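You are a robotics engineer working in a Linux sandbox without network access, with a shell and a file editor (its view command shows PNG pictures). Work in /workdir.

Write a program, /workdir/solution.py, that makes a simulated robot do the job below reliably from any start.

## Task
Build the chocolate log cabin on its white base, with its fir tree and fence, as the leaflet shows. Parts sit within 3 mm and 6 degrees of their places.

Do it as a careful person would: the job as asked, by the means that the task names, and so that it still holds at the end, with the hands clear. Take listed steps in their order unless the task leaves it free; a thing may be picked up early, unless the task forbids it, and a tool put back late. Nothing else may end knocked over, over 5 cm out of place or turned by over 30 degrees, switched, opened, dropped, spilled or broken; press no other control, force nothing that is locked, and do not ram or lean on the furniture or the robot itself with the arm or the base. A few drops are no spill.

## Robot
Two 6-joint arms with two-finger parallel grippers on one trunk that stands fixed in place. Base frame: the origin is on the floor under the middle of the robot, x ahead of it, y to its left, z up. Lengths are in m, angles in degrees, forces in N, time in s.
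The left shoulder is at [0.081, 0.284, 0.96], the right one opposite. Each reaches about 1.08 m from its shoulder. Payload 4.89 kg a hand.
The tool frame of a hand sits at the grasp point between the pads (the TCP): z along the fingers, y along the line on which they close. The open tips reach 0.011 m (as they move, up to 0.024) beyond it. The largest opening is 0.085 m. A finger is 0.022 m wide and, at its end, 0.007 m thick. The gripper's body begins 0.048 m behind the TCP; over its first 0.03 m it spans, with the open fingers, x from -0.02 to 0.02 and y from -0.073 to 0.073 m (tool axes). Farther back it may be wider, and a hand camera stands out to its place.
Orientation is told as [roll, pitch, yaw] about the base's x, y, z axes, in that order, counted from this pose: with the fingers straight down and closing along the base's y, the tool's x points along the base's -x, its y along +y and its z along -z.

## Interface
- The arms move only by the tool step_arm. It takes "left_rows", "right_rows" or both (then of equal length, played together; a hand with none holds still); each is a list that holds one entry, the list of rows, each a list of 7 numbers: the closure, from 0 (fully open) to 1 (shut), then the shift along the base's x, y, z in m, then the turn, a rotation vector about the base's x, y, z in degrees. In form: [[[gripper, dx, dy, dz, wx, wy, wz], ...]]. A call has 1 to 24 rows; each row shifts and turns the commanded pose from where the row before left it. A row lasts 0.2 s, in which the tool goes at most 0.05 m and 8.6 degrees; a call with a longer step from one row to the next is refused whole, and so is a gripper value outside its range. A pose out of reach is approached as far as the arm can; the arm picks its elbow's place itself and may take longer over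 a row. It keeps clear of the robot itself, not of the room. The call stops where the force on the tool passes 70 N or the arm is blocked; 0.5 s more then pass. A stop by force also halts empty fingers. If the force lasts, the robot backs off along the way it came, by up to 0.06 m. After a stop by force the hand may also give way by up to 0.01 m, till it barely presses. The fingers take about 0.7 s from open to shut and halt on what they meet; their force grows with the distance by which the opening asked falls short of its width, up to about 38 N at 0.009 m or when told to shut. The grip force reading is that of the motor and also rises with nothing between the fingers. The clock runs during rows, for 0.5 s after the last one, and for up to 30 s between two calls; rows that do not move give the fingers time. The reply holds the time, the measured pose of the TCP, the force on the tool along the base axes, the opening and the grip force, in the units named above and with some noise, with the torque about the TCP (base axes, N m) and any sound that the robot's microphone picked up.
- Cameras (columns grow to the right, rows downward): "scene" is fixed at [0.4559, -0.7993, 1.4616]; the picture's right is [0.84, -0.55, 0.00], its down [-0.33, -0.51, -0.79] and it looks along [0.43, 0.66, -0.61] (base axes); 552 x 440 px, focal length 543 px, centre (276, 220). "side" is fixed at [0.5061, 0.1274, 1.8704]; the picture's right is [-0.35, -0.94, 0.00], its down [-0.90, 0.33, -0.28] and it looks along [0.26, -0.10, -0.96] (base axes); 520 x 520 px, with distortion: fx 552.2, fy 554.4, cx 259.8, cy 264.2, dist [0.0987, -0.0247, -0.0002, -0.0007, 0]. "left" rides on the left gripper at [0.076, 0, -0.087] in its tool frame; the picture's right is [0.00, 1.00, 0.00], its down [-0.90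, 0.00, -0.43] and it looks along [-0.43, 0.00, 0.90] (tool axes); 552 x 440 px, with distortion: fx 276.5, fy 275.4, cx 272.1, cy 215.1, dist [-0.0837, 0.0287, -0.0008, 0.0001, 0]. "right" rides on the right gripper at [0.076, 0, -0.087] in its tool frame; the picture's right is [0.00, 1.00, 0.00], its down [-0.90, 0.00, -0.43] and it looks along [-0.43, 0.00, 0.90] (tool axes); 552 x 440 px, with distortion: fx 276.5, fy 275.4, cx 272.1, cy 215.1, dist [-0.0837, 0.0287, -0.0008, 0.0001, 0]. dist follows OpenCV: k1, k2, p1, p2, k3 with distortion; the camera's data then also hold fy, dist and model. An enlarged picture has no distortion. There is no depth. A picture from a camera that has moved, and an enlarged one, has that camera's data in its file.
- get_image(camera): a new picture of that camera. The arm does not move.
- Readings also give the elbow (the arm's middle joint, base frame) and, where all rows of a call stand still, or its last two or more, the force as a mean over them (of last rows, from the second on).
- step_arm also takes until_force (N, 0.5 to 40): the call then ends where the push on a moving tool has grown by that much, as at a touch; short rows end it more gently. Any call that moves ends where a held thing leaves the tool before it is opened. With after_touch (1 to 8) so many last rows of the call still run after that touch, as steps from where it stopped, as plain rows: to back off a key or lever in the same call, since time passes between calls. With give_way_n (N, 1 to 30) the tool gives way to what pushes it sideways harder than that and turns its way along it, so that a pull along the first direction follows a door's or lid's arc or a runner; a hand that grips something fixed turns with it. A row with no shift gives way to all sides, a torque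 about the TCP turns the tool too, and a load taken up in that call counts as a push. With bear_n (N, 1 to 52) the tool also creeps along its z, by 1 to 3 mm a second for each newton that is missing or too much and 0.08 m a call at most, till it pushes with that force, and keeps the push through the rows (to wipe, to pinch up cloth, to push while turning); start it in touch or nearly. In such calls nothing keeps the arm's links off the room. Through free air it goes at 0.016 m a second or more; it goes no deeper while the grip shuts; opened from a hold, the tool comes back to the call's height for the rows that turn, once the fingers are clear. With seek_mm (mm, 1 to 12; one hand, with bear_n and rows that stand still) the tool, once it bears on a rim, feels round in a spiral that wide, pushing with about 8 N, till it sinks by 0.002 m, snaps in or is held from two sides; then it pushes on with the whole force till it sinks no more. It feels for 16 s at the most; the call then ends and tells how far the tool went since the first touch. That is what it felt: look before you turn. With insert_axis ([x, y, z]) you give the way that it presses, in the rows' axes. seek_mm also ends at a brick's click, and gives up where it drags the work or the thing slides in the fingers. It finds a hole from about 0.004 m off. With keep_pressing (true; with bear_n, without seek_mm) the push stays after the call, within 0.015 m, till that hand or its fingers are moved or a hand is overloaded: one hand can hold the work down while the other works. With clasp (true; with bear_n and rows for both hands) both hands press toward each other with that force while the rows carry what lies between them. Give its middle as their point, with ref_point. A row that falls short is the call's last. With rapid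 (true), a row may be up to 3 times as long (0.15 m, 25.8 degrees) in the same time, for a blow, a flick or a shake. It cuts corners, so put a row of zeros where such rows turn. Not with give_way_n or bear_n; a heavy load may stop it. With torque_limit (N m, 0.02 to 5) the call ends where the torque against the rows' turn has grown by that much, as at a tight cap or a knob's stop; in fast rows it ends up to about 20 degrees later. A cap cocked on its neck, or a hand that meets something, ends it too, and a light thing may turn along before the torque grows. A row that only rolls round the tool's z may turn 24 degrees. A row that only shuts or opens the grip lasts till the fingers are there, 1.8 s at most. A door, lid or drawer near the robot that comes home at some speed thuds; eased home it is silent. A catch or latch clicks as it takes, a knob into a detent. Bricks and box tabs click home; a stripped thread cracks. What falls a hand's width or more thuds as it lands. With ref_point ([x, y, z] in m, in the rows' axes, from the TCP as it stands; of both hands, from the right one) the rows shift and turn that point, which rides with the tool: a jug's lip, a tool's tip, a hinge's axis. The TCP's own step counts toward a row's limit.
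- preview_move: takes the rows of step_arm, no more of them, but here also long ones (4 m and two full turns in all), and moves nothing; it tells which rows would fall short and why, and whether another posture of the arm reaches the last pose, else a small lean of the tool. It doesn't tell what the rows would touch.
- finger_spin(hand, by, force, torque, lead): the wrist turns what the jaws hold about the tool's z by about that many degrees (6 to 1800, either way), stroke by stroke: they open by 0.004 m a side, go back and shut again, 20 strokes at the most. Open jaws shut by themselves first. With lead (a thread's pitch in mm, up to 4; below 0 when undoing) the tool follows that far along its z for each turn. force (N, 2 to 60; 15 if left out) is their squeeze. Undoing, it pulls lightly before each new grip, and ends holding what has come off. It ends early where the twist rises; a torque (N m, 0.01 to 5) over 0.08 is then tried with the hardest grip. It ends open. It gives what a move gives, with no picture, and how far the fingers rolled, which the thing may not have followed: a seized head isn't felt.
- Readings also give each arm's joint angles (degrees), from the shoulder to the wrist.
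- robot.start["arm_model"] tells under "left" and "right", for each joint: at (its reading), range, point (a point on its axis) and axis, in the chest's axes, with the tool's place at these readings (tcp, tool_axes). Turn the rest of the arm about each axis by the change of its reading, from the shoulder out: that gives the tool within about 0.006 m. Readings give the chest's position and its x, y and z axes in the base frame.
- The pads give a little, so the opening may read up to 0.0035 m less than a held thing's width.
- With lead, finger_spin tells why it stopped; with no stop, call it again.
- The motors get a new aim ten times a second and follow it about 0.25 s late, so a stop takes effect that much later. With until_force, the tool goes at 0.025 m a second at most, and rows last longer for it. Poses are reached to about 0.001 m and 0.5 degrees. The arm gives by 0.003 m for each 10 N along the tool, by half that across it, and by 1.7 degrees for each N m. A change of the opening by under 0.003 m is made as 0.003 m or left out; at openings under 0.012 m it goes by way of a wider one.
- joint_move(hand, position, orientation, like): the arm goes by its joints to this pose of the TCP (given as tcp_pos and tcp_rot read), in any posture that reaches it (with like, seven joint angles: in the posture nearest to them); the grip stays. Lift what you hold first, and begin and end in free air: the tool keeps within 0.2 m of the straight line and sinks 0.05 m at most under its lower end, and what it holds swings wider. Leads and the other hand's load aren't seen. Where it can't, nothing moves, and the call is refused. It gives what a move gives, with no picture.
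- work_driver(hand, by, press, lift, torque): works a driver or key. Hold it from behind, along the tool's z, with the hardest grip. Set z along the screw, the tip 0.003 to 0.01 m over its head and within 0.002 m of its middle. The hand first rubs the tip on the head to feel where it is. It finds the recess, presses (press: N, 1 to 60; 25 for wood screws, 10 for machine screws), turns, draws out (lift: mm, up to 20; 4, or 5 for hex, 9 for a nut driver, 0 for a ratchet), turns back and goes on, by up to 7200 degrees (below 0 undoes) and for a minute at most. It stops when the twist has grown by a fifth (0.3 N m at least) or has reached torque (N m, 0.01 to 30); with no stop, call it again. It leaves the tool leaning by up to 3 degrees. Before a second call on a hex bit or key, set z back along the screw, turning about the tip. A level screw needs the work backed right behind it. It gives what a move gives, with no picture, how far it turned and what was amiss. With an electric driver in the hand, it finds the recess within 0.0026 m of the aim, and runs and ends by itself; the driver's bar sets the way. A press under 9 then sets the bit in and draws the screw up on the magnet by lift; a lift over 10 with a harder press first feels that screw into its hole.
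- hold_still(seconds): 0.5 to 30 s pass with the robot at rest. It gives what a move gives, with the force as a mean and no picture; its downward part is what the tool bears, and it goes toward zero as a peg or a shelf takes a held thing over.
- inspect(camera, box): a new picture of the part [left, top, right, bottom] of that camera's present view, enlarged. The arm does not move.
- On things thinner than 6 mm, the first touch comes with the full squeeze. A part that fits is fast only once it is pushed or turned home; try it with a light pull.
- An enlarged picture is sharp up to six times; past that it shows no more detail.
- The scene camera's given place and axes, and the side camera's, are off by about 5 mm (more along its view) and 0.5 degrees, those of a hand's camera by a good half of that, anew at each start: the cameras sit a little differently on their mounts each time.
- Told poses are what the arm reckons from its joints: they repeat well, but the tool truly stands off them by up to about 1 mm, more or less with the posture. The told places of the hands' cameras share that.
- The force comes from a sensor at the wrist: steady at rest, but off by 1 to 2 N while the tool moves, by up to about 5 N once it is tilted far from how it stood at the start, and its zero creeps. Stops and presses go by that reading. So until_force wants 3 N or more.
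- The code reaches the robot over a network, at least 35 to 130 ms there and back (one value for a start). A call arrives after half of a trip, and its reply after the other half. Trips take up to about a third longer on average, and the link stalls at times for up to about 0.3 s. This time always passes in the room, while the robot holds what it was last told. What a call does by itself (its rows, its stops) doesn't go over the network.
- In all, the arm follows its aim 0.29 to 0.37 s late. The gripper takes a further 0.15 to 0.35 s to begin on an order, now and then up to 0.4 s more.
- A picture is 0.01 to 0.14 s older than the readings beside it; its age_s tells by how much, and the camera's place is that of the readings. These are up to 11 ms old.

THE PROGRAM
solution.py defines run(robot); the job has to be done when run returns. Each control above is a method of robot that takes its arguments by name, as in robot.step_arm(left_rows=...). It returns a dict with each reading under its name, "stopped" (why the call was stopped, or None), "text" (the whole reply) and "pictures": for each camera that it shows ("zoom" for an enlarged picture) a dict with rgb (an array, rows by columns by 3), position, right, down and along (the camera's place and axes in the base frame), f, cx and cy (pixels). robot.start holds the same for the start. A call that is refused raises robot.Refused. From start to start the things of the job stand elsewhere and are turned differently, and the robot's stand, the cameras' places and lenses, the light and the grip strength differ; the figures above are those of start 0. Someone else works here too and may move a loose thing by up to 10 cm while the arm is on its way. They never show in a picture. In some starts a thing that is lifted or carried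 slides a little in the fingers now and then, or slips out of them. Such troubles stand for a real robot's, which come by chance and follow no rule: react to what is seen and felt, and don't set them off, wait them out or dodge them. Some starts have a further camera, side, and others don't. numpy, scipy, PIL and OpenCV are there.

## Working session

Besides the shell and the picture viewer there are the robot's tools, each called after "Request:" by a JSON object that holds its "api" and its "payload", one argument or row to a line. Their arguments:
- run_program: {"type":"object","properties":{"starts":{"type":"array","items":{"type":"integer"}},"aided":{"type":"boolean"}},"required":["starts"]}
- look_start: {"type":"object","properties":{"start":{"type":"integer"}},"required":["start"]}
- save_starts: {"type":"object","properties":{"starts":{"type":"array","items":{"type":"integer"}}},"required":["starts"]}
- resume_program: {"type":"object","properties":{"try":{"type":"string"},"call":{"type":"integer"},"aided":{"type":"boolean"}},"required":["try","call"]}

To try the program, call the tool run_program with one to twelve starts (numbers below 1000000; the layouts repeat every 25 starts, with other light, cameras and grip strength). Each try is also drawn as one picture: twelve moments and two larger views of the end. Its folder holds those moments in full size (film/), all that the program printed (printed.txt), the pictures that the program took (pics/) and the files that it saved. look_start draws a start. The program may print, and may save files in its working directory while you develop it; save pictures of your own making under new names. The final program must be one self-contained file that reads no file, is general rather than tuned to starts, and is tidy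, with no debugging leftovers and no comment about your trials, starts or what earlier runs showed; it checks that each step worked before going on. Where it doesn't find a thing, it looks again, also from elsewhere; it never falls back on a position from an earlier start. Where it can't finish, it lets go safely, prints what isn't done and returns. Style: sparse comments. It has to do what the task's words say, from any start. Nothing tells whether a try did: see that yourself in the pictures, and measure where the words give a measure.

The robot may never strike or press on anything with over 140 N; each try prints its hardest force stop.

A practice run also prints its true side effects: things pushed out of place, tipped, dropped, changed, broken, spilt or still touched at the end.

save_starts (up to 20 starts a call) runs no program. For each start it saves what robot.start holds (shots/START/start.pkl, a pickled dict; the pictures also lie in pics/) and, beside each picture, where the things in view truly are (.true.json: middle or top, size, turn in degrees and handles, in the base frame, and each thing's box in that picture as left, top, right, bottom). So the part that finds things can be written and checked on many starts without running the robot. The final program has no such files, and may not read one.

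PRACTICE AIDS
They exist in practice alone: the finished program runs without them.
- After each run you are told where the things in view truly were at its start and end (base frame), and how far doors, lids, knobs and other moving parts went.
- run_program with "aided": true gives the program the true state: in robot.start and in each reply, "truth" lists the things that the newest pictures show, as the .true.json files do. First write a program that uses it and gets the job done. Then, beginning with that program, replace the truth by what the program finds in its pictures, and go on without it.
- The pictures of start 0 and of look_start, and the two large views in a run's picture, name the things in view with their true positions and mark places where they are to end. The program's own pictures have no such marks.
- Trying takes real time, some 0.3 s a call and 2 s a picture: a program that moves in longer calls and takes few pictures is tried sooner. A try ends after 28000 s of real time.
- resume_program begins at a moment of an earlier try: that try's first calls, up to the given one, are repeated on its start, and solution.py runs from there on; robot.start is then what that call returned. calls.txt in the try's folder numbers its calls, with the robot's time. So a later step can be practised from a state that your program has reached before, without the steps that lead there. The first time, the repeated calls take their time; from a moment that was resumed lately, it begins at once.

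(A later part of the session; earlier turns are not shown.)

Request:
{"api": "run_program", "payload": {
  "starts": [101,257,313,468,524,642,709,873,930,1011,2145,3377]
}}

```text
start 101: the program ran to its end; ended at 753 s after 488 calls; force stops 0; side effects: none; picture: runs/023_start101/film.png
truly, at the start (base frame, m): showpiece base middle [0.852, -0.077, 0.76], turned -9.0 degrees; long chocolate log middle [0.646, 0.053, 0.749], turned 99.0 degrees; long chocolate log middle [0.698, 0.203, 0.749], turned -96.0 degrees; short chocolate log middle [0.64, 0.311, 0.749], turned -72.0 degrees; short chocolate log middle [0.698, 0.35, 0.749], turned -92.0 degrees; long chocolate log middle [0.754, 0.138, 0.749], turned -100.0 degrees; long chocolate log middle [0.903, 0.41, 0.749], turned -84.0 degrees; short chocolate log middle [0.768, 0.318, 0.749], turned -83.0 degrees; short chocolate log middle [0.82, 0.316, 0.749], turned -80.0 degrees; long chocolate log middle [0.86, 0.148, 0.749], turned 107.0 degrees; long chocolate log middle [0.934, 0.145, 0.749], turned 97.0 degrees; chocolate gable middle [0.977, 0.445, 0.763], turned 107.0 degrees; chocolate gable middle [1.014, 0.318, 0.763], turned -55.0 degrees; chocolate roof middle [0.707, -0.306, 0.772], turned -171.0 degrees; chocolate chimney middle [0.902, -0.457, 0.753], turned -173.0 degrees; chocolate door piece middle [0.851, -0.241, 0.773], turned -83.0 degrees
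truly, at the end (base frame, m): showpiece base middle [0.852, -0.077, 0.76], turned -9.0 degrees; long chocolate log middle [0.819, -0.088, 0.779], turned -9.0 degrees; long chocolate log middle [0.818, -0.087, 0.815], turned 171.0 degrees; short chocolate log middle [0.867, -0.063, 0.788], turned -99.0 degrees; short chocolate log middle [0.779, -0.049, 0.806], turned -99.0 degrees; long chocolate log middle [0.818, -0.088, 0.797], turned 171.0 degrees; long chocolate log middle [0.828, -0.025, 0.779], turned -8.0 degrees; short chocolate log middle [0.778, -0.05, 0.788], turned 81.0 degrees; short chocolate log middle [0.867, -0.063, 0.806], turned -99.0 degrees; long chocolate log middle [0.827, -0.024, 0.797], turned 171.0 degrees; long chocolate log middle [0.828, -0.024, 0.815], turned 171.0 degrees; chocolate gable middle [0.778, -0.049, 0.838], turned 81.0 degrees; chocolate gable middle [0.868, -0.063, 0.838], turned -99.0 degrees; chocolate roof middle [0.823, -0.056, 0.857], turned -9.0 degrees; chocolate chimney middle [0.858, -0.061, 0.891], turned 172.0 degrees; chocolate door piece middle [0.815, -0.103, 0.786], turned -9.0 degrees

start 257: the program ran to its end; ended at 736 s after 476 calls; force stops 0; side effects: none; picture: runs/023_start257/film.png
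truly, at the start (base frame, m): showpiece base middle [0.735, -0.163, 0.76], turned -93.0 degrees; long chocolate log middle [0.731, 0.094, 0.749], turned 73.0 degrees; long chocolate log middle [0.654, 0.173, 0.749], turned 105.0 degrees; short chocolate log middle [0.841, 0.272, 0.749], turned 90.0 degrees; short chocolate log middle [0.736, 0.292, 0.749], turned -91.0 degrees; long chocolate log middle [0.877, -0.096, 0.749], turned 86.0 degrees; long chocolate log middle [1.061, 0.308, 0.749], turned 161.0 degrees; short chocolate log middle [0.788, 0.174, 0.749], turned -88.0 degrees; short chocolate log middle [0.957, -0.146, 0.749], turned 56.0 degrees; long chocolate log middle [1.049, 0.124, 0.749], turned -9.0 degrees; long chocolate log middle [0.884, 0.109, 0.749], turned 27.0 degrees; chocolate gable middle [0.908, 0.263, 0.763], turned 66.0 degrees; chocolate gable middle [0.661, 0.329, 0.763], turned -107.0 degrees; chocolate roof middle [0.736, -0.464, 0.772], turned 25.0 degrees; chocolate chimney middle [0.743, -0.613, 0.753], turned -84.0 degrees; chocolate door piece middle [0.891, -0.279, 0.773], turned -97.0 degrees
truly, at the end (base frame, m): showpiece base middle [0.735, -0.163, 0.76], turned -93.0 degrees; long chocolate log middle [0.783, -0.134, 0.779], turned 87.0 degrees; long chocolate log middle [0.72, -0.131, 0.779], turned -93.0 degrees; short chocolate log middle [0.754, -0.087, 0.806], turned 177.0 degrees; short chocolate log middle [0.754, -0.087, 0.788], turned 178.0 degrees; long chocolate log middle [0.72, -0.131, 0.797], turned -92.0 degrees; long chocolate log middle [0.72, -0.13, 0.815], turned 87.0 degrees; short chocolate log middle [0.75, -0.177, 0.788], turned -2.0 degrees; short chocolate log middle [0.75, -0.177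, 0.806], turned -3.0 degrees; long chocolate log middle [0.784, -0.134, 0.815], turned -93.0 degrees; long chocolate log middle [0.784, -0.133, 0.797], turned -93.0 degrees; chocolate gable middle [0.75, -0.177, 0.838], turned -3.0 degrees; chocolate gable middle [0.754, -0.087, 0.838], turned 177.0 degrees; chocolate roof middle [0.752, -0.131, 0.857], turned -93.0 degrees; chocolate chimney middle [0.751, -0.168, 0.891], turned -3.0 degrees; chocolate door piece middle [0.705, -0.13, 0.786], turned -91.0 degrees

start 313: the program ran to its end; ended at 857 s after 516 calls; force stops 0; side effects: none; picture: runs/023_start313/film.png
truly, at the start (base frame, m): showpiece base middle [0.777, -0.135, 0.76], turned 87.0 degrees; long chocolate log middle [0.714, 0.084, 0.749], turned -77.0 degrees; long chocolate log middle [0.771, 0.139, 0.749], turned 86.0 degrees; short chocolate log middle [0.692, 0.216, 0.749], turned -86.0 degrees; short chocolate log middle [0.655, 0.3, 0.749], turned 90.0 degrees; long chocolate log middle [1.029, 0.115, 0.749], turned -9.0 degrees; long chocolate log middle [0.813, 0.11, 0.749], turned -89.0 degrees; short chocolate log middle [0.77, 0.357, 0.749], turned 176.0 degrees; short chocolate log middle [0.824, 0.26, 0.749], turned -92.0 degrees; long chocolate log middle [0.902, 0.126, 0.749], turned -125.0 degrees; long chocolate log middle [0.957, -0.155, 0.749], turned 128.0 degrees; chocolate gable middle [0.885, 0.269, 0.763], turned -68.0 degrees; chocolate gable middle [0.98, 0.343, 0.763], turned 19.0 degrees; chocolate roof middle [0.732, -0.439, 0.772], turned -7.0 degrees; chocolate chimney middle [0.996, -0.346, 0.753], turned 21.0 degrees; chocolate door piece middle [0.859, -0.357, 0.773], turned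 -83.0 degrees
truly, at the end (base frame, m): showpiece base middle [0.777, -0.135, 0.76], turned 87.0 degrees; long chocolate log middle [0.79, -0.168, 0.779], turned -93.0 degrees; long chocolate log middle [0.728, -0.165, 0.779], turned 86.0 degrees; short chocolate log middle [0.756, -0.212, 0.788], turned 177.0 degrees; short chocolate log middle [0.762, -0.121, 0.806], turned -3.0 degrees; long chocolate log middle [0.727, -0.164, 0.815], turned -93.0 degrees; long chocolate log middle [0.791, -0.169, 0.797], turned -93.0 degrees; short chocolate log middle [0.762, -0.121, 0.788], turned 176.0 degrees; short chocolate log middle [0.757, -0.211, 0.806], turned -3.0 degrees; long chocolate log middle [0.727, -0.165, 0.797], turned 86.0 degrees; long chocolate log middle [0.791, -0.168, 0.815], turned -93.0 degrees; chocolate gable middle [0.761, -0.121, 0.838], turned -3.0 degrees; chocolate gable middle [0.756, -0.211, 0.838], turned -3.0 degrees; chocolate roof middle [0.758, -0.166, 0.857], turned 87.0 degrees; chocolate chimney middle [0.76, -0.131, 0.891], turned -3.0 degrees; chocolate door piece middle [0.806, -0.168, 0.786], turned 87.0 degrees

start 468: the program ran to its end; ended at 856 s after 540 calls; force stops 0; side effects: none; picture: runs/023_start468/film.png
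truly, at the start (base frame, m): showpiece base middle [0.858, -0.1, 0.76], turned -90.0 degrees; long chocolate log middle [0.701, 0.245, 0.749], turned 72.0 degrees; long chocolate log middle [0.766, 0.14, 0.749], turned -91.0 degrees; short chocolate log middle [0.707, -0.011, 0.749], turned 137.0 degrees; short chocolate log middle [0.801, 0.282, 0.749], turned -94.0 degrees; long chocolate log middle [0.827, 0.145, 0.749], turned -87.0 degrees; long chocolate log middle [0.993, 0.142, 0.749], turned -13.0 degrees; short chocolate log middle [0.806, 0.424, 0.749], turned 15.0 degrees; short chocolate log middle [0.877, 0.296, 0.749], turned -82.0 degrees; long chocolate log middle [0.879, 0.111, 0.749], turned -75.0 degrees; long chocolate log middle [1.091, 0.25, 0.749], turned 71.0 degrees; chocolate gable middle [0.966, 0.296, 0.763], turned 51.0 degrees; chocolate gable middle [0.994, 0.028, 0.763], turned -107.0 degrees; chocolate roof middle [0.766, -0.395, 0.772], turned 154.0 degrees; chocolate chimney middle [0.831, -0.641, 0.753], turned 173.0 degrees; chocolate door piece middle [0.943, -0.31, 0.773], turned -112.0 degrees
truly, at the end (base frame, m): showpiece base middle [0.858, -0.1, 0.76], turned -90.0 degrees; long chocolate log middle [0.905, -0.068, 0.779], turned 90.0 degrees; long chocolate log middle [0.842, -0.067, 0.779], turned -90.0 degrees; short chocolate log middle [0.874, -0.023, 0.788], turned -180.0 degrees; short chocolate log middle [0.874, -0.023, 0.806], turned 180.0 degrees; long chocolate log middle [0.906, -0.068, 0.797], turned -90.0 degrees; long chocolate log middle [0.842, -0.068, 0.815], turned -90.0 degrees; short chocolate log middle [0.874, -0.113, 0.788], turned 0.0 degrees; short chocolate log middle [0.875, -0.112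, 0.806], turned 0.0 degrees; long chocolate log middle [0.842, -0.068, 0.797], turned -90.0 degrees; long chocolate log middle [0.906, -0.068, 0.815], turned 90.0 degrees; chocolate gable middle [0.874, -0.022, 0.838], turned 0.0 degrees; chocolate gable middle [0.874, -0.113, 0.838], turned -180.0 degrees; chocolate roof middle [0.874, -0.068, 0.857], turned -90.0 degrees; chocolate chimney middle [0.874, -0.104, 0.891], turned 90.0 degrees; chocolate door piece middle [0.827, -0.067, 0.786], turned -88.0 degrees

start 524: the program ran to its end; ended at 969 s after 567 calls; force stops 0; side effects: none; picture: runs/023_start524/film.png
truly, at the start (base frame, m): showpiece base middle [0.753, 0.004, 0.76], turned -84.0 degrees; long chocolate log middle [0.641, 0.233, 0.749], turned -96.0 degrees; long chocolate log middle [0.693, 0.257, 0.749], turned -101.0 degrees; short chocolate log middle [0.921, 0.439, 0.749], turned 171.0 degrees; short chocolate log middle [0.728, 0.396, 0.749], turned -102.0 degrees; long chocolate log middle [0.762, 0.252, 0.749], turned -79.0 degrees; long chocolate log middle [0.981, 0.123, 0.749], turned 106.0 degrees; short chocolate log middle [0.775, 0.397, 0.749], turned -89.0 degrees; short chocolate log middle [0.832, 0.342, 0.749], turned -115.0 degrees; long chocolate log middle [0.803, 0.546, 0.749], turned 10.0 degrees; long chocolate log middle [0.904, 0.002, 0.749], turned 96.0 degrees; chocolate gable middle [0.893, 0.305, 0.763], turned -96.0 degrees; chocolate gable middle [1.043, 0.4, 0.763], turned -164.0 degrees; chocolate roof middle [0.722, -0.28, 0.772], turned 82.0 degrees; chocolate chimney middle [0.987, -0.169, 0.753], turned 6.0 degrees; chocolate door piece middle [0.835, -0.263, 0.773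], turned -88.0 degrees
truly, at the end (base frame, m): showpiece base middle [0.753, 0.004, 0.76], turned -84.0 degrees; long chocolate log middle [0.734, 0.035, 0.797], turned 96.0 degrees; long chocolate log middle [0.797, 0.041, 0.797], turned -84.0 degrees; short chocolate log middle [0.77, -0.007, 0.806], turned -174.0 degrees; short chocolate log middle [0.761, 0.082, 0.806], turned -174.0 degrees; long chocolate log middle [0.733, 0.034, 0.779], turned -84.0 degrees; long chocolate log middle [0.798, 0.041, 0.815], turned 96.0 degrees; short chocolate log middle [0.761, 0.082, 0.788], turned -174.0 degrees; short chocolate log middle [0.77, -0.007, 0.788], turned -174.0 degrees; long chocolate log middle [0.798, 0.042, 0.779], turned -84.0 degrees; long chocolate log middle [0.734, 0.033, 0.815], turned 96.0 degrees; chocolate gable middle [0.893, 0.305, 0.763], turned -96.0 degrees; chocolate gable middle [0.76, 0.082, 0.838], turned -174.0 degrees; chocolate roof middle [0.722, -0.28, 0.772], turned 82.0 degrees; chocolate chimney middle [0.987, -0.169, 0.753], turned 6.0 degrees; chocolate door piece middle [0.835, -0.263, 0.773], turned -88.0 degrees
Not finished: the gable would not go to its place.
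Not in place: 1 x gable, 1 x door, 1 x roof, 1 x chimney, 1 x lower tree half, 1 x upper tree half, 1 x fence

start 642: the program ran to its end; ended at 917 s after 554 calls; force stops 0; side effects: none; picture: runs/023_start642/film.png
truly, at the start (base frame, m): showpiece base middle [0.788, -0.176, 0.76], turned -22.0 degrees; long chocolate log middle [0.739, -0.006, 0.749], turned 171.0 degrees; long chocolate log middle [0.642, 0.195, 0.749], turned 85.0 degrees; short chocolate log middle [0.743, 0.124, 0.749], turned 118.0 degrees; short chocolate log middle [0.713, 0.277, 0.749], turned -119.0 degrees; long chocolate log middle [0.827, 0.131, 0.749], turned -84.0 degrees; long chocolate log middle [0.921, -0.007, 0.749], turned 176.0 degrees; short chocolate log middle [0.8, 0.264, 0.749], turned -87.0 degrees; short chocolate log middle [0.945, 0.299, 0.749], turned -105.0 degrees; long chocolate log middle [0.889, 0.144, 0.749], turned -107.0 degrees; long chocolate log middle [1.017, 0.169, 0.749], turned -127.0 degrees; chocolate gable middle [1.035, 0.291, 0.763], turned 33.0 degrees; chocolate gable middle [0.759, 0.407, 0.763], turned 83.0 degrees; chocolate roof middle [0.786, -0.434, 0.772], turned -101.0 degrees; chocolate chimney middle [0.814, -0.644, 0.753], turned -27.0 degrees; chocolate door piece middle [0.933, -0.386, 0.773], turned -91.0 degrees
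truly, at the end (base frame, m): showpiece base middle [0.788, -0.176, 0.76], turned -22.0 degrees; long chocolate log middle [0.753, -0.179, 0.779], turned 158.0 degrees; long chocolate log middle [0.777, -0.119, 0.779], turned -21.0 degrees; short chocolate log middle [0.807, -0.166, 0.788], turned 68.0 degrees; short chocolate log middle [0.722, -0.133, 0.806], turned -112.0 degrees; long chocolate log middle [0.752, -0.179, 0.797], turned -21.0 degrees; long chocolate log middle [0.752, -0.179, 0.815], turned 158.0 degrees; short chocolate log middle [0.722, -0.132, 0.788], turned -111.0 degrees; short chocolate log middle [0.806, -0.166, 0.806], turned 68.0 degrees; long chocolate log middle [0.776, -0.12, 0.797], turned 159.0 degrees; long chocolate log middle [0.776, -0.119, 0.815], turned 159.0 degrees; chocolate gable middle [0.806, -0.166, 0.838], turned -112.0 degrees; chocolate gable middle [0.722, -0.133, 0.838], turned 68.0 degrees; chocolate roof middle [0.765, -0.149, 0.857], turned -22.0 degrees; chocolate chimney middle [0.798, -0.163, 0.891], turned -22.0 degrees; chocolate door piece middle [0.747, -0.193, 0.786], turned -20.0 degrees

start 709: the program ran to its end; ended at 1093 s after 666 calls; force stops 0; side effects: none; picture: runs/023_start709/film.png
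truly, at the start (base frame, m): showpiece base middle [0.845, -0.007, 0.76], turned 135.0 degrees; long chocolate log middle [0.66, 0.068, 0.749], turned 94.0 degrees; long chocolate log middle [0.759, 0.241, 0.749], turned -88.0 degrees; short chocolate log middle [1.028, 0.458, 0.749], turned -127.0 degrees; short chocolate log middle [0.857, 0.401, 0.749], turned -108.0 degrees; long chocolate log middle [0.683, 0.374, 0.749], turned -91.0 degrees; long chocolate log middle [0.829, 0.253, 0.749], turned -99.0 degrees; short chocolate log middle [0.749, 0.435, 0.749], turned -85.0 degrees; short chocolate log middle [0.642, 0.402, 0.749], turned 93.0 degrees; long chocolate log middle [0.908, 0.267, 0.749], turned -112.0 degrees; long chocolate log middle [1.04, 0.225, 0.749], turned 178.0 degrees; chocolate gable middle [0.656, 0.222, 0.763], turned -109.0 degrees; chocolate gable middle [1.052, 0.347, 0.763], turned 2.0 degrees; chocolate roof middle [0.705, -0.252, 0.772], turned -96.0 degrees; chocolate chimney middle [0.725, -0.353, 0.753], turned -79.0 degrees; chocolate door piece middle [0.848, -0.224, 0.773], turned -81.0 degrees
truly, at the end (base frame, m): showpiece base middle [0.82, -0.021, 0.76], turned 135.0 degrees; long chocolate log middle [0.81, -0.078, 0.797], turned 135.0 degrees; long chocolate log middle [0.809, -0.077, 0.779], turned -45.0 degrees; short chocolate log middle [0.8, -0.023, 0.806], turned -134.0 degrees; short chocolate log middle [0.864, -0.087, 0.806], turned -134.0 degrees; long chocolate log middle [0.855, -0.032, 0.797], turned 135.0 degrees; long chocolate log middle [0.854, -0.032, 0.779], turned 135.0 degrees; short chocolate log middle [0.801, -0.023, 0.788], turned 45.0 degrees; short chocolate log middle [0.864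, -0.087, 0.788], turned 45.0 degrees; long chocolate log middle [0.854, -0.032, 0.815], turned 136.0 degrees; long chocolate log middle [0.809, -0.078, 0.815], turned 135.0 degrees; chocolate gable middle [0.863, -0.086, 0.838], turned 45.0 degrees; chocolate gable middle [0.8, -0.023, 0.838], turned 46.0 degrees; chocolate roof middle [0.832, -0.055, 0.857], turned 135.0 degrees; chocolate chimney middle [0.807, -0.03, 0.891], turned 45.0 degrees; chocolate door piece middle [0.865, -0.022, 0.786], turned 136.0 degrees

start 873: the program ran to its end; ended at 807 s after 500 calls; force stops 0; side effects: none; picture: runs/023_start873/film.png
truly, at the start (base frame, m): showpiece base middle [0.847, -0.112, 0.76], turned 36.0 degrees; long chocolate log middle [0.653, 0.135, 0.749], turned -58.0 degrees; long chocolate log middle [0.731, 0.12, 0.749], turned -92.0 degrees; short chocolate log middle [0.668, 0.367, 0.749], turned -84.0 degrees; short chocolate log middle [0.769, 0.288, 0.749], turned -78.0 degrees; long chocolate log middle [0.775, 0.129, 0.749], turned -89.0 degrees; long chocolate log middle [0.82, 0.149, 0.749], turned -82.0 degrees; short chocolate log middle [0.923, 0.32, 0.749], turned -154.0 degrees; short chocolate log middle [0.828, 0.341, 0.749], turned -92.0 degrees; long chocolate log middle [0.953, 0.091, 0.749], turned 163.0 degrees; long chocolate log middle [0.955, 0.254, 0.749], turned 9.0 degrees; chocolate gable middle [0.953, 0.167, 0.763], turned -24.0 degrees; chocolate gable middle [1.088, 0.232, 0.763], turned -82.0 degrees; chocolate roof middle [0.728, -0.411, 0.772], turned 94.0 degrees; chocolate chimney middle [1.0, -0.356, 0.753], turned -91.0 degrees; chocolate door piece middle [0.847, -0.337, 0.773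], turned -87.0 degrees
truly, at the end (base frame, m): showpiece base middle [0.847, -0.112, 0.76], turned 36.0 degrees; long chocolate log middle [0.829, -0.144, 0.779], turned -144.0 degrees; long chocolate log middle [0.792, -0.092, 0.779], turned -145.0 degrees; short chocolate log middle [0.774, -0.144, 0.806], turned 126.0 degrees; short chocolate log middle [0.774, -0.144, 0.788], turned -54.0 degrees; long chocolate log middle [0.83, -0.144, 0.797], turned -144.0 degrees; long chocolate log middle [0.83, -0.144, 0.815], turned -143.0 degrees; short chocolate log middle [0.847, -0.091, 0.788], turned 126.0 degrees; short chocolate log middle [0.848, -0.091, 0.806], turned -54.0 degrees; long chocolate log middle [0.792, -0.092, 0.815], turned -144.0 degrees; long chocolate log middle [0.792, -0.092, 0.797], turned 36.0 degrees; chocolate gable middle [0.774, -0.145, 0.838], turned -54.0 degrees; chocolate gable middle [0.847, -0.092, 0.838], turned -54.0 degrees; chocolate roof middle [0.81, -0.119, 0.857], turned 36.0 degrees; chocolate chimney middle [0.839, -0.098, 0.891], turned -54.0 degrees; chocolate door piece middle [0.839, -0.156, 0.786], turned 36.0 degrees

start 930: the program ran to its end; ended at 1206 s after 685 calls; force stops 0; side effects: none; picture: runs/023_start930/film.png
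truly, at the start (base frame, m): showpiece base middle [0.829, -0.024, 0.76], turned -95.0 degrees; long chocolate log middle [0.673, 0.099, 0.749], turned 104.0 degrees; long chocolate log middle [0.727, 0.281, 0.749], turned -97.0 degrees; short chocolate log middle [0.671, 0.384, 0.749], turned 94.0 degrees; short chocolate log middle [0.658, 0.235, 0.749], turned -67.0 degrees; long chocolate log middle [0.782, 0.227, 0.749], turned -84.0 degrees; long chocolate log middle [0.904, 0.214, 0.749], turned -72.0 degrees; short chocolate log middle [0.821, 0.378, 0.749], turned -77.0 degrees; short chocolate log middle [0.683, 0.466, 0.749], turned 173.0 degrees; long chocolate log middle [1.031, 0.28, 0.749], turned 23.0 degrees; long chocolate log middle [0.948, 0.422, 0.749], turned 87.0 degrees; chocolate gable middle [0.882, 0.371, 0.763], turned 94.0 degrees; chocolate gable middle [0.986, 0.098, 0.763], turned -90.0 degrees; chocolate roof middle [0.732, -0.284, 0.772], turned 170.0 degrees; chocolate chimney middle [0.753, -0.454, 0.753], turned -175.0 degrees; chocolate door piece middle [0.932, -0.223, 0.773], turned -102.0 degrees
truly, at the end (base frame, m): showpiece base middle [0.829, -0.024, 0.76], turned -95.0 degrees; long chocolate log middle [0.88, 0.003, 0.779], turned 85.0 degrees; long chocolate log middle [0.817, 0.009, 0.797], turned -95.0 degrees; short chocolate log middle [0.853, 0.051, 0.788], turned -6.0 degrees; short chocolate log middle [0.844, -0.039, 0.788], turned 175.0 degrees; long chocolate log middle [0.816, 0.009, 0.779], turned -96.0 degrees; long chocolate log middle [0.88, 0.003, 0.797], turned -95.0 degrees; short chocolate log middle [0.852, 0.051, 0.806], turned -6.0 degrees; short chocolate log middle [0.844, -0.039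, 0.806], turned -5.0 degrees; long chocolate log middle [0.88, 0.003, 0.815], turned -95.0 degrees; long chocolate log middle [0.816, 0.009, 0.815], turned -96.0 degrees; chocolate gable middle [0.852, 0.05, 0.838], turned -6.0 degrees; chocolate gable middle [0.843, -0.04, 0.838], turned -6.0 degrees; chocolate roof middle [0.848, 0.005, 0.857], turned -96.0 degrees; chocolate chimney middle [0.845, -0.03, 0.891], turned 175.0 degrees; chocolate door piece middle [0.801, 0.01, 0.786], turned -95.0 degrees

start 1011: the program ran to its end; ended at 776 s after 477 calls; force stops 0; side effects: none; picture: runs/023_start1011/film.png
truly, at the start (base frame, m): showpiece base middle [0.771, -0.112, 0.76], turned 82.0 degrees; long chocolate log middle [0.785, 0.114, 0.749], turned 111.0 degrees; long chocolate log middle [0.639, 0.095, 0.749], turned -90.0 degrees; short chocolate log middle [0.655, 0.251, 0.749], turned -77.0 degrees; short chocolate log middle [0.712, 0.295, 0.749], turned -105.0 degrees; long chocolate log middle [0.865, 0.442, 0.749], turned -85.0 degrees; long chocolate log middle [0.947, -0.049, 0.749], turned 104.0 degrees; short chocolate log middle [0.702, 0.426, 0.749], turned 35.0 degrees; short chocolate log middle [0.792, 0.276, 0.749], turned 77.0 degrees; long chocolate log middle [0.854, 0.189, 0.749], turned -99.0 degrees; long chocolate log middle [0.968, 0.098, 0.749], turned -40.0 degrees; chocolate gable middle [0.973, 0.391, 0.763], turned 62.0 degrees; chocolate gable middle [0.974, 0.272, 0.763], turned -151.0 degrees; chocolate roof middle [0.726, -0.379, 0.772], turned -102.0 degrees; chocolate chimney middle [0.967, -0.408, 0.753], turned -164.0 degrees; chocolate door piece middle [0.842, -0.37, 0.773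], turned -82.0 degrees
truly, at the end (base frame, m): showpiece base middle [0.771, -0.112, 0.76], turned 82.0 degrees; long chocolate log middle [0.719, -0.137, 0.797], turned 82.0 degrees; long chocolate log middle [0.782, -0.146, 0.779], turned -97.0 degrees; short chocolate log middle [0.745, -0.186, 0.788], turned 172.0 degrees; short chocolate log middle [0.756, -0.098, 0.806], turned 172.0 degrees; long chocolate log middle [0.719, -0.138, 0.779], turned -97.0 degrees; long chocolate log middle [0.719, -0.138, 0.815], turned 82.0 degrees; short chocolate log middle [0.744, -0.187, 0.806], turned -8.0 degrees; short chocolate log middle [0.756, -0.097, 0.788], turned -8.0 degrees; long chocolate log middle [0.782, -0.147, 0.797], turned -98.0 degrees; long chocolate log middle [0.782, -0.147, 0.815], turned -98.0 degrees; chocolate gable middle [0.756, -0.097, 0.838], turned -7.0 degrees; chocolate gable middle [0.745, -0.187, 0.838], turned 173.0 degrees; chocolate roof middle [0.75, -0.141, 0.857], turned 83.0 degrees; chocolate chimney middle [0.754, -0.106, 0.891], turned 173.0 degrees; chocolate door piece middle [0.798, -0.148, 0.786], turned 84.0 degrees

start 2145: the program ran to its end; ended at 773 s after 473 calls; force stops 0; side effects: none; picture: runs/023_start2145/film.png
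truly, at the start (base frame, m): showpiece base middle [0.843, 0.064, 0.76], turned -84.0 degrees; long chocolate log middle [0.662, 0.227, 0.749], turned 78.0 degrees; long chocolate log middle [0.724, 0.292, 0.749], turned -78.0 degrees; short chocolate log middle [0.772, 0.497, 0.749], turned -89.0 degrees; short chocolate log middle [0.716, 0.484, 0.749], turned -100.0 degrees; long chocolate log middle [0.79, 0.297, 0.749], turned -86.0 degrees; long chocolate log middle [0.829, 0.295, 0.749], turned -91.0 degrees; short chocolate log middle [0.867, 0.541, 0.749], turned -172.0 degrees; short chocolate log middle [0.926, 0.394, 0.749], turned -174.0 degrees; long chocolate log middle [1.016, 0.301, 0.749], turned 111.0 degrees; long chocolate log middle [0.871, 0.299, 0.749], turned -81.0 degrees; chocolate gable middle [0.934, 0.311, 0.763], turned 89.0 degrees; chocolate gable middle [1.012, 0.548, 0.763], turned 26.0 degrees; chocolate roof middle [0.697, -0.312, 0.772], turned -175.0 degrees; chocolate chimney middle [0.703, -0.171, 0.753], turned -73.0 degrees; chocolate door piece middle [0.861, -0.213, 0.773], turned -66.0 degrees
truly, at the end (base frame, m): showpiece base middle [0.843, 0.064, 0.76], turned -84.0 degrees; long chocolate log middle [0.824, 0.094, 0.797], turned 96.0 degrees; long chocolate log middle [0.823, 0.094, 0.779], turned 96.0 degrees; short chocolate log middle [0.85, 0.142, 0.788], turned -174.0 degrees; short chocolate log middle [0.86, 0.052, 0.788], turned -174.0 degrees; long chocolate log middle [0.887, 0.101, 0.797], turned -84.0 degrees; long chocolate log middle [0.824, 0.095, 0.815], turned -84.0 degrees; short chocolate log middle [0.851, 0.142, 0.806], turned -174.0 degrees; short chocolate log middle [0.86, 0.053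, 0.806], turned -174.0 degrees; long chocolate log middle [0.887, 0.101, 0.815], turned 96.0 degrees; long chocolate log middle [0.886, 0.102, 0.779], turned -84.0 degrees; chocolate gable middle [0.85, 0.142, 0.838], turned 6.0 degrees; chocolate gable middle [0.86, 0.053, 0.838], turned 6.0 degrees; chocolate roof middle [0.855, 0.097, 0.857], turned -84.0 degrees; chocolate chimney middle [0.859, 0.061, 0.891], turned -174.0 degrees; chocolate door piece middle [0.809, 0.092, 0.786], turned -83.0 degrees

start 3377: the program ran to its end; ended at 913 s after 571 calls; force stops 0; side effects: none; picture: runs/023_start3377/film.png
truly, at the start (base frame, m): showpiece base middle [0.817, -0.023, 0.76], turned -86.0 degrees; long chocolate log middle [0.651, 0.235, 0.749], turned -104.0 degrees; long chocolate log middle [0.75, 0.195, 0.749], turned -82.0 degrees; short chocolate log middle [0.838, 0.413, 0.749], turned -135.0 degrees; short chocolate log middle [0.651, 0.385, 0.749], turned -85.0 degrees; long chocolate log middle [0.8, 0.218, 0.749], turned -85.0 degrees; long chocolate log middle [0.869, 0.209, 0.749], turned 91.0 degrees; short chocolate log middle [0.697, 0.489, 0.749], turned 174.0 degrees; short chocolate log middle [1.085, 0.36, 0.749], turned 49.0 degrees; long chocolate log middle [0.947, -0.034, 0.749], turned 85.0 degrees; long chocolate log middle [0.967, 0.184, 0.749], turned -106.0 degrees; chocolate gable middle [0.965, 0.519, 0.763], turned -40.0 degrees; chocolate gable middle [0.906, 0.401, 0.763], turned -90.0 degrees; chocolate roof middle [0.725, -0.319, 0.772], turned 66.0 degrees; chocolate chimney middle [0.656, -0.46, 0.753], turned -10.0 degrees; chocolate door piece middle [0.853, -0.26, 0.773], turned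 -77.0 degrees
truly, at the end (base frame, m): showpiece base middle [0.817, -0.023, 0.76], turned -86.0 degrees; long chocolate log middle [0.799, 0.007, 0.779], turned -86.0 degrees; long chocolate log middle [0.799, 0.006, 0.797], turned 94.0 degrees; short chocolate log middle [0.834, -0.036, 0.788], turned -175.0 degrees; short chocolate log middle [0.827, 0.054, 0.806], turned -176.0 degrees; long chocolate log middle [0.862, 0.012, 0.779], turned -85.0 degrees; long chocolate log middle [0.862, 0.012, 0.797], turned 94.0 degrees; short chocolate log middle [0.828, 0.054, 0.788], turned -175.0 degrees; short chocolate log middle [0.834, -0.036, 0.806], turned 4.0 degrees; long chocolate log middle [0.799, 0.007, 0.815], turned 94.0 degrees; long chocolate log middle [0.862, 0.012, 0.815], turned 94.0 degrees; chocolate gable middle [0.834, -0.036, 0.838], turned 5.0 degrees; chocolate gable middle [0.827, 0.054, 0.838], turned -176.0 degrees; chocolate roof middle [0.83, 0.01, 0.857], turned -85.0 degrees; chocolate chimney middle [0.834, -0.026, 0.891], turned -85.0 degrees; chocolate door piece middle [0.784, 0.006, 0.786], turned -85.0 degrees
```

```bash
cd /workdir && md5sum solution.py && OMP_NUM_THREADS=1 python chk2.py 023_start101:852,-77,-9 023_start257:735,-163,-93 023_start313:777,-135,87 023_start468:858,-100,-90 023_start642:788,-176,-22 023_start709:820,-21,135 023_start873:847,-112,36 023_start930:829,-24,-95 023_start1011:771,-112,82 023_start2145:843,64,-84 023_start3377:817,-23,-86
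```

```text
7061ff5fe5d846d492479f8ca2e53183  solution.py
023_start101 base 0.59 | roof 0.9mm 0.6d (0.50) | lower 0.7mm 0.6d (0.46) | upper 0.6mm 0.2d (0.54) | fence 1.1mm 0.4d (0.55)
023_start257 base 0.57 | roof 0.8mm 0.1d (0.52) | lower 0.6mm 1.1d (0.40) | upper 0.8mm 0.3d (0.43) | fence 0.5mm 0.3d (0.43)
023_start313 base 0.56 | roof 0.8mm 0.2d (0.47) | lower 0.5mm 0.4d (0.44) | upper 0.4mm 0.4d (0.44) | fence 0.7mm 0.5d (0.45)
023_start468 base 0.57 | roof 0.4mm 0.5d (0.49) | lower 0.9mm 1.5d (0.42) | upper 0.4mm 0.5d (0.45) | fence 0.7mm 0.4d (0.51)
023_start642 base 0.59 | roof 0.7mm 0.2d (0.54) | lower 0.7mm 0.3d (0.43) | upper 0.4mm 0.2d (0.43) | fence 0.6mm 0.5d (0.45)
023_start709 base 0.53 | roof 0.6mm 0.2d (0.44) | lower 1.1mm 0.5d (0.41) | upper 1.0mm 0.1d (0.47) | fence 1.6mm 1.6d (0.42)
023_start873 base 0.58 | roof 1.2mm 0.2d (0.53) | lower 0.5mm 0.4d (0.48) | upper 0.8mm 0.8d (0.48) | fence 0.7mm 0.7d (0.58)
023_start930 base 0.51 | roof 1.0mm 0.2d (0.57) | lower 0.6mm 0.4d (0.49) | upper 1.0mm 3.1d (0.52) | fence 0.9mm 0.1d (0.55)
023_start1011 base 0.56 | roof 0.7mm 0.5d (0.51) | lower 0.7mm 0.4d (0.43) | upper 1.2mm 0.5d (0.47) | fence 1.4mm 1.2d (0.45)
023_start2145 base 0.58 | roof 0.4mm 0.1d (0.60) | lower 0.6mm 0.7d (0.52) | upper 0.5mm 0.9d (0.58) | fence 0.8mm 0.3d (0.55)
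023_start3377 base 0.50 | roof 0.6mm 0.2d (0.60) | lower 0.4mm 0.3d (0.54) | upper 0.9mm 0.8d (0.48) | fence 0.8mm 0.7d (0.52)
```

```bash
cd /workdir && ls runs/023_start524 runs/023_start524/pics | head -50; ls runs/023_start524/pics | wc -l; cat runs/023_start524/printed.txt; tail -n 200 runs/023_start524/calls.txt | cut -c1-200
```

```text
runs/023_start524:
calls.txt
film
film.png
pics
printed.txt
solution.py

runs/023_start524/pics:
000_left.json
000_left.png
000_right.json
000_right.png
000_scene.json
000_scene.png
000_side.json
000_side.png
003_zoom.json
003_zoom.png
006_zoom.json
006_zoom.png
008_zoom.json
008_zoom.png
010_zoom.json
010_zoom.png
014_zoom.json
014_zoom.png
016_zoom.json
016_zoom.png
019_zoom.json
019_zoom.png
021_zoom.json
021_zoom.png
023_zoom.json
023_zoom.png
026_zoom.json
026_zoom.png
029_zoom.json
029_zoom.png
031_zoom.json
031_zoom.png
034_zoom.json
034_zoom.png
036_zoom.json
036_zoom.png
039_zoom.json
039_zoom.png
041_zoom.json
041_zoom.png
044_zoom.json
444
Not finished: the gable would not go to its place.
Not in place: 1 x gable, 1 x door, 1 x roof, 1 x chimney, 1 x lower tree half, 1 x upper tree half, 1 x fence
368 590.0 s step_arm
369 591.1 s step_arm
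370 591.2 s inspect
371 593.9 s step_arm
372 594.0 s inspect
373 598.0 s step_arm
374 598.1 s inspect
375 602.4 s step_arm
376 602.5 s inspect
377 605.1 s step_arm
378 605.2 s inspect
379 609.4 s step_arm
380 609.5 s inspect
381 613.9 s step_arm
382 614.0 s inspect
383 618.8 s step_arm
384 618.9 s inspect
385 620.8 s step_arm
386 621.9 s step_arm
387 622.0 s inspect
388 624.6 s step_arm
389 624.8 s inspect
390 628.9 s step_arm
391 629.1 s inspect
392 633.3 s step_arm
393 633.4 s inspect
394 636.0 s step_arm
395 636.1 s inspect
396 640.8 s step_arm
397 640.9 s inspect
398 645.3 s step_arm
399 645.5 s inspect
400 650.4 s step_arm
401 650.5 s inspect
402 652.4 s step_arm
403 653.4 s step_arm
404 653.5 s inspect
405 657.1 s step_arm
406 657.2 s inspect
407 662.1 s step_arm
408 662.2 s inspect
409 666.5 s step_arm
410 666.5 s inspect
411 669.3 s step_arm
412 669.4 s inspect
413 674.2 s step_arm
414 674.3 s inspect
415 678.7 s step_arm
416 678.9 s inspect
417 683.8 s step_arm
418 683.9 s inspect
419 685.8 s step_arm
420 686.9 s step_arm
421 687.0 s inspect
422 689.7 s step_arm
423 689.8 s inspect
424 693.8 s step_arm
425 693.9 s inspect
426 698.1 s step_arm
427 698.3 s inspect
428 701.1 s step_arm
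429 701.3 s inspect
430 706.1 s step_arm
431 706.2 s inspect
432 710.6 s step_arm
433 710.7 s inspect
434 715.5 s step_arm
435 715.7 s inspect
436 717.5 s step_arm
437 718.6 s step_arm
438 718.7 s inspect
439 721.4 s step_arm
440 721.5 s inspect
441 725.5 s step_arm
442 725.6 s inspect
443 729.8 s step_arm
444 729.9 s inspect
445 733.4 s step_arm
446 733.5 s inspect
447 738.8 s step_arm
448 738.9 s inspect
449 743.3 s step_arm
450 743.5 s inspect
451 748.3 s step_arm
452 748.4 s inspect
453 750.3 s step_arm
454 751.4 s step_arm
455 751.5 s inspect
456 755.0 s step_arm
457 755.1 s inspect
458 760.0 s step_arm
459 760.1 s inspect
460 764.4 s step_arm
461 764.5 s inspect
462 767.1 s step_arm
463 767.2 s inspect
464 771.6 s step_arm
465 771.8 s inspect
466 776.2 s step_arm
467 776.3 s inspect
468 781.1 s step_arm
469 781.3 s inspect
470 783.2 s step_arm
471 784.2 s step_arm
472 784.3 s inspect
473 787.1 s step_arm
474 787.2 s inspect
475 791.2 s step_arm
476 791.3 s inspect
477 795.5 s step_arm
478 795.7 s inspect
479 798.4 s step_arm
480 798.5 s inspect
481 803.3 s step_arm
482 803.4 s inspect
483 807.8 s step_arm
484 808.0 s inspect
485 812.9 s step_arm
486 813.0 s inspect
487 814.9 s step_arm
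488 816.0 s step_arm
489 816.1 s inspect
490 818.8 s step_arm
491 818.9 s inspect
492 822.9 s step_arm
493 823.0 s inspect
494 827.2 s step_arm
495 827.4 s inspect
496 830.8 s step_arm
497 831.0 s inspect
498 835.7 s step_arm
499 835.8 s inspect
500 840.2 s step_arm
501 840.3 s inspect
502 845.1 s step_arm
503 845.3 s inspect
504 847.1 s step_arm
505 848.3 s step_arm
506 848.5 s inspect
507 851.1 s step_arm
508 851.2 s inspect
509 855.2 s step_arm
510 855.3 s inspect
511 860.4 s step_arm
512 860.6 s inspect
513 863.2 s step_arm
514 863.3 s inspect
515 867.5 s step_arm
516 867.6 s inspect
517 872.1 s step_arm
518 872.2 s inspect
519 877.0 s step_arm
520 877.1 s inspect
521 879.0 s step_arm
522 880.1 s step_arm
523 880.2 s inspect
524 883.0 s step_arm
525 883.1 s inspect
526 887.1 s step_arm
527 887.3 s inspect
528 891.5 s step_arm
529 891.6 s inspect
530 894.3 s step_arm
531 894.4 s inspect
532 899.3 s step_arm
533 899.4 s inspect
534 903.8 s step_arm
535 903.9 s inspect
536 908.7 s step_arm
537 908.8 s inspect
538 910.7 s step_arm
539 911.8 s step_arm
540 911.9 s inspect
541 914.6 s step_arm
542 914.8 s inspect
543 918.8 s step_arm
544 918.9 s inspect
545 923.1 s step_arm
546 923.3 s inspect
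547 926.8 s step_arm
548 926.9 s inspect
549 931.8 s step_arm
550 931.9 s inspect
551 936.3 s step_arm
552 936.4 s inspect
553 941.2 s step_arm
554 941.4 s inspect
555 943.2 s step_arm
556 944.4 s step_arm
557 944.6 s inspect
558 947.3 s step_arm
559 947.4 s inspect
560 952.3 s step_arm
561 952.4 s inspect
562 956.6 s step_arm
563 956.8 s inspect
564 960.3 s step_arm
565 960.4 s inspect
566 968.1 s step_arm
567 969.1 s step_arm
```

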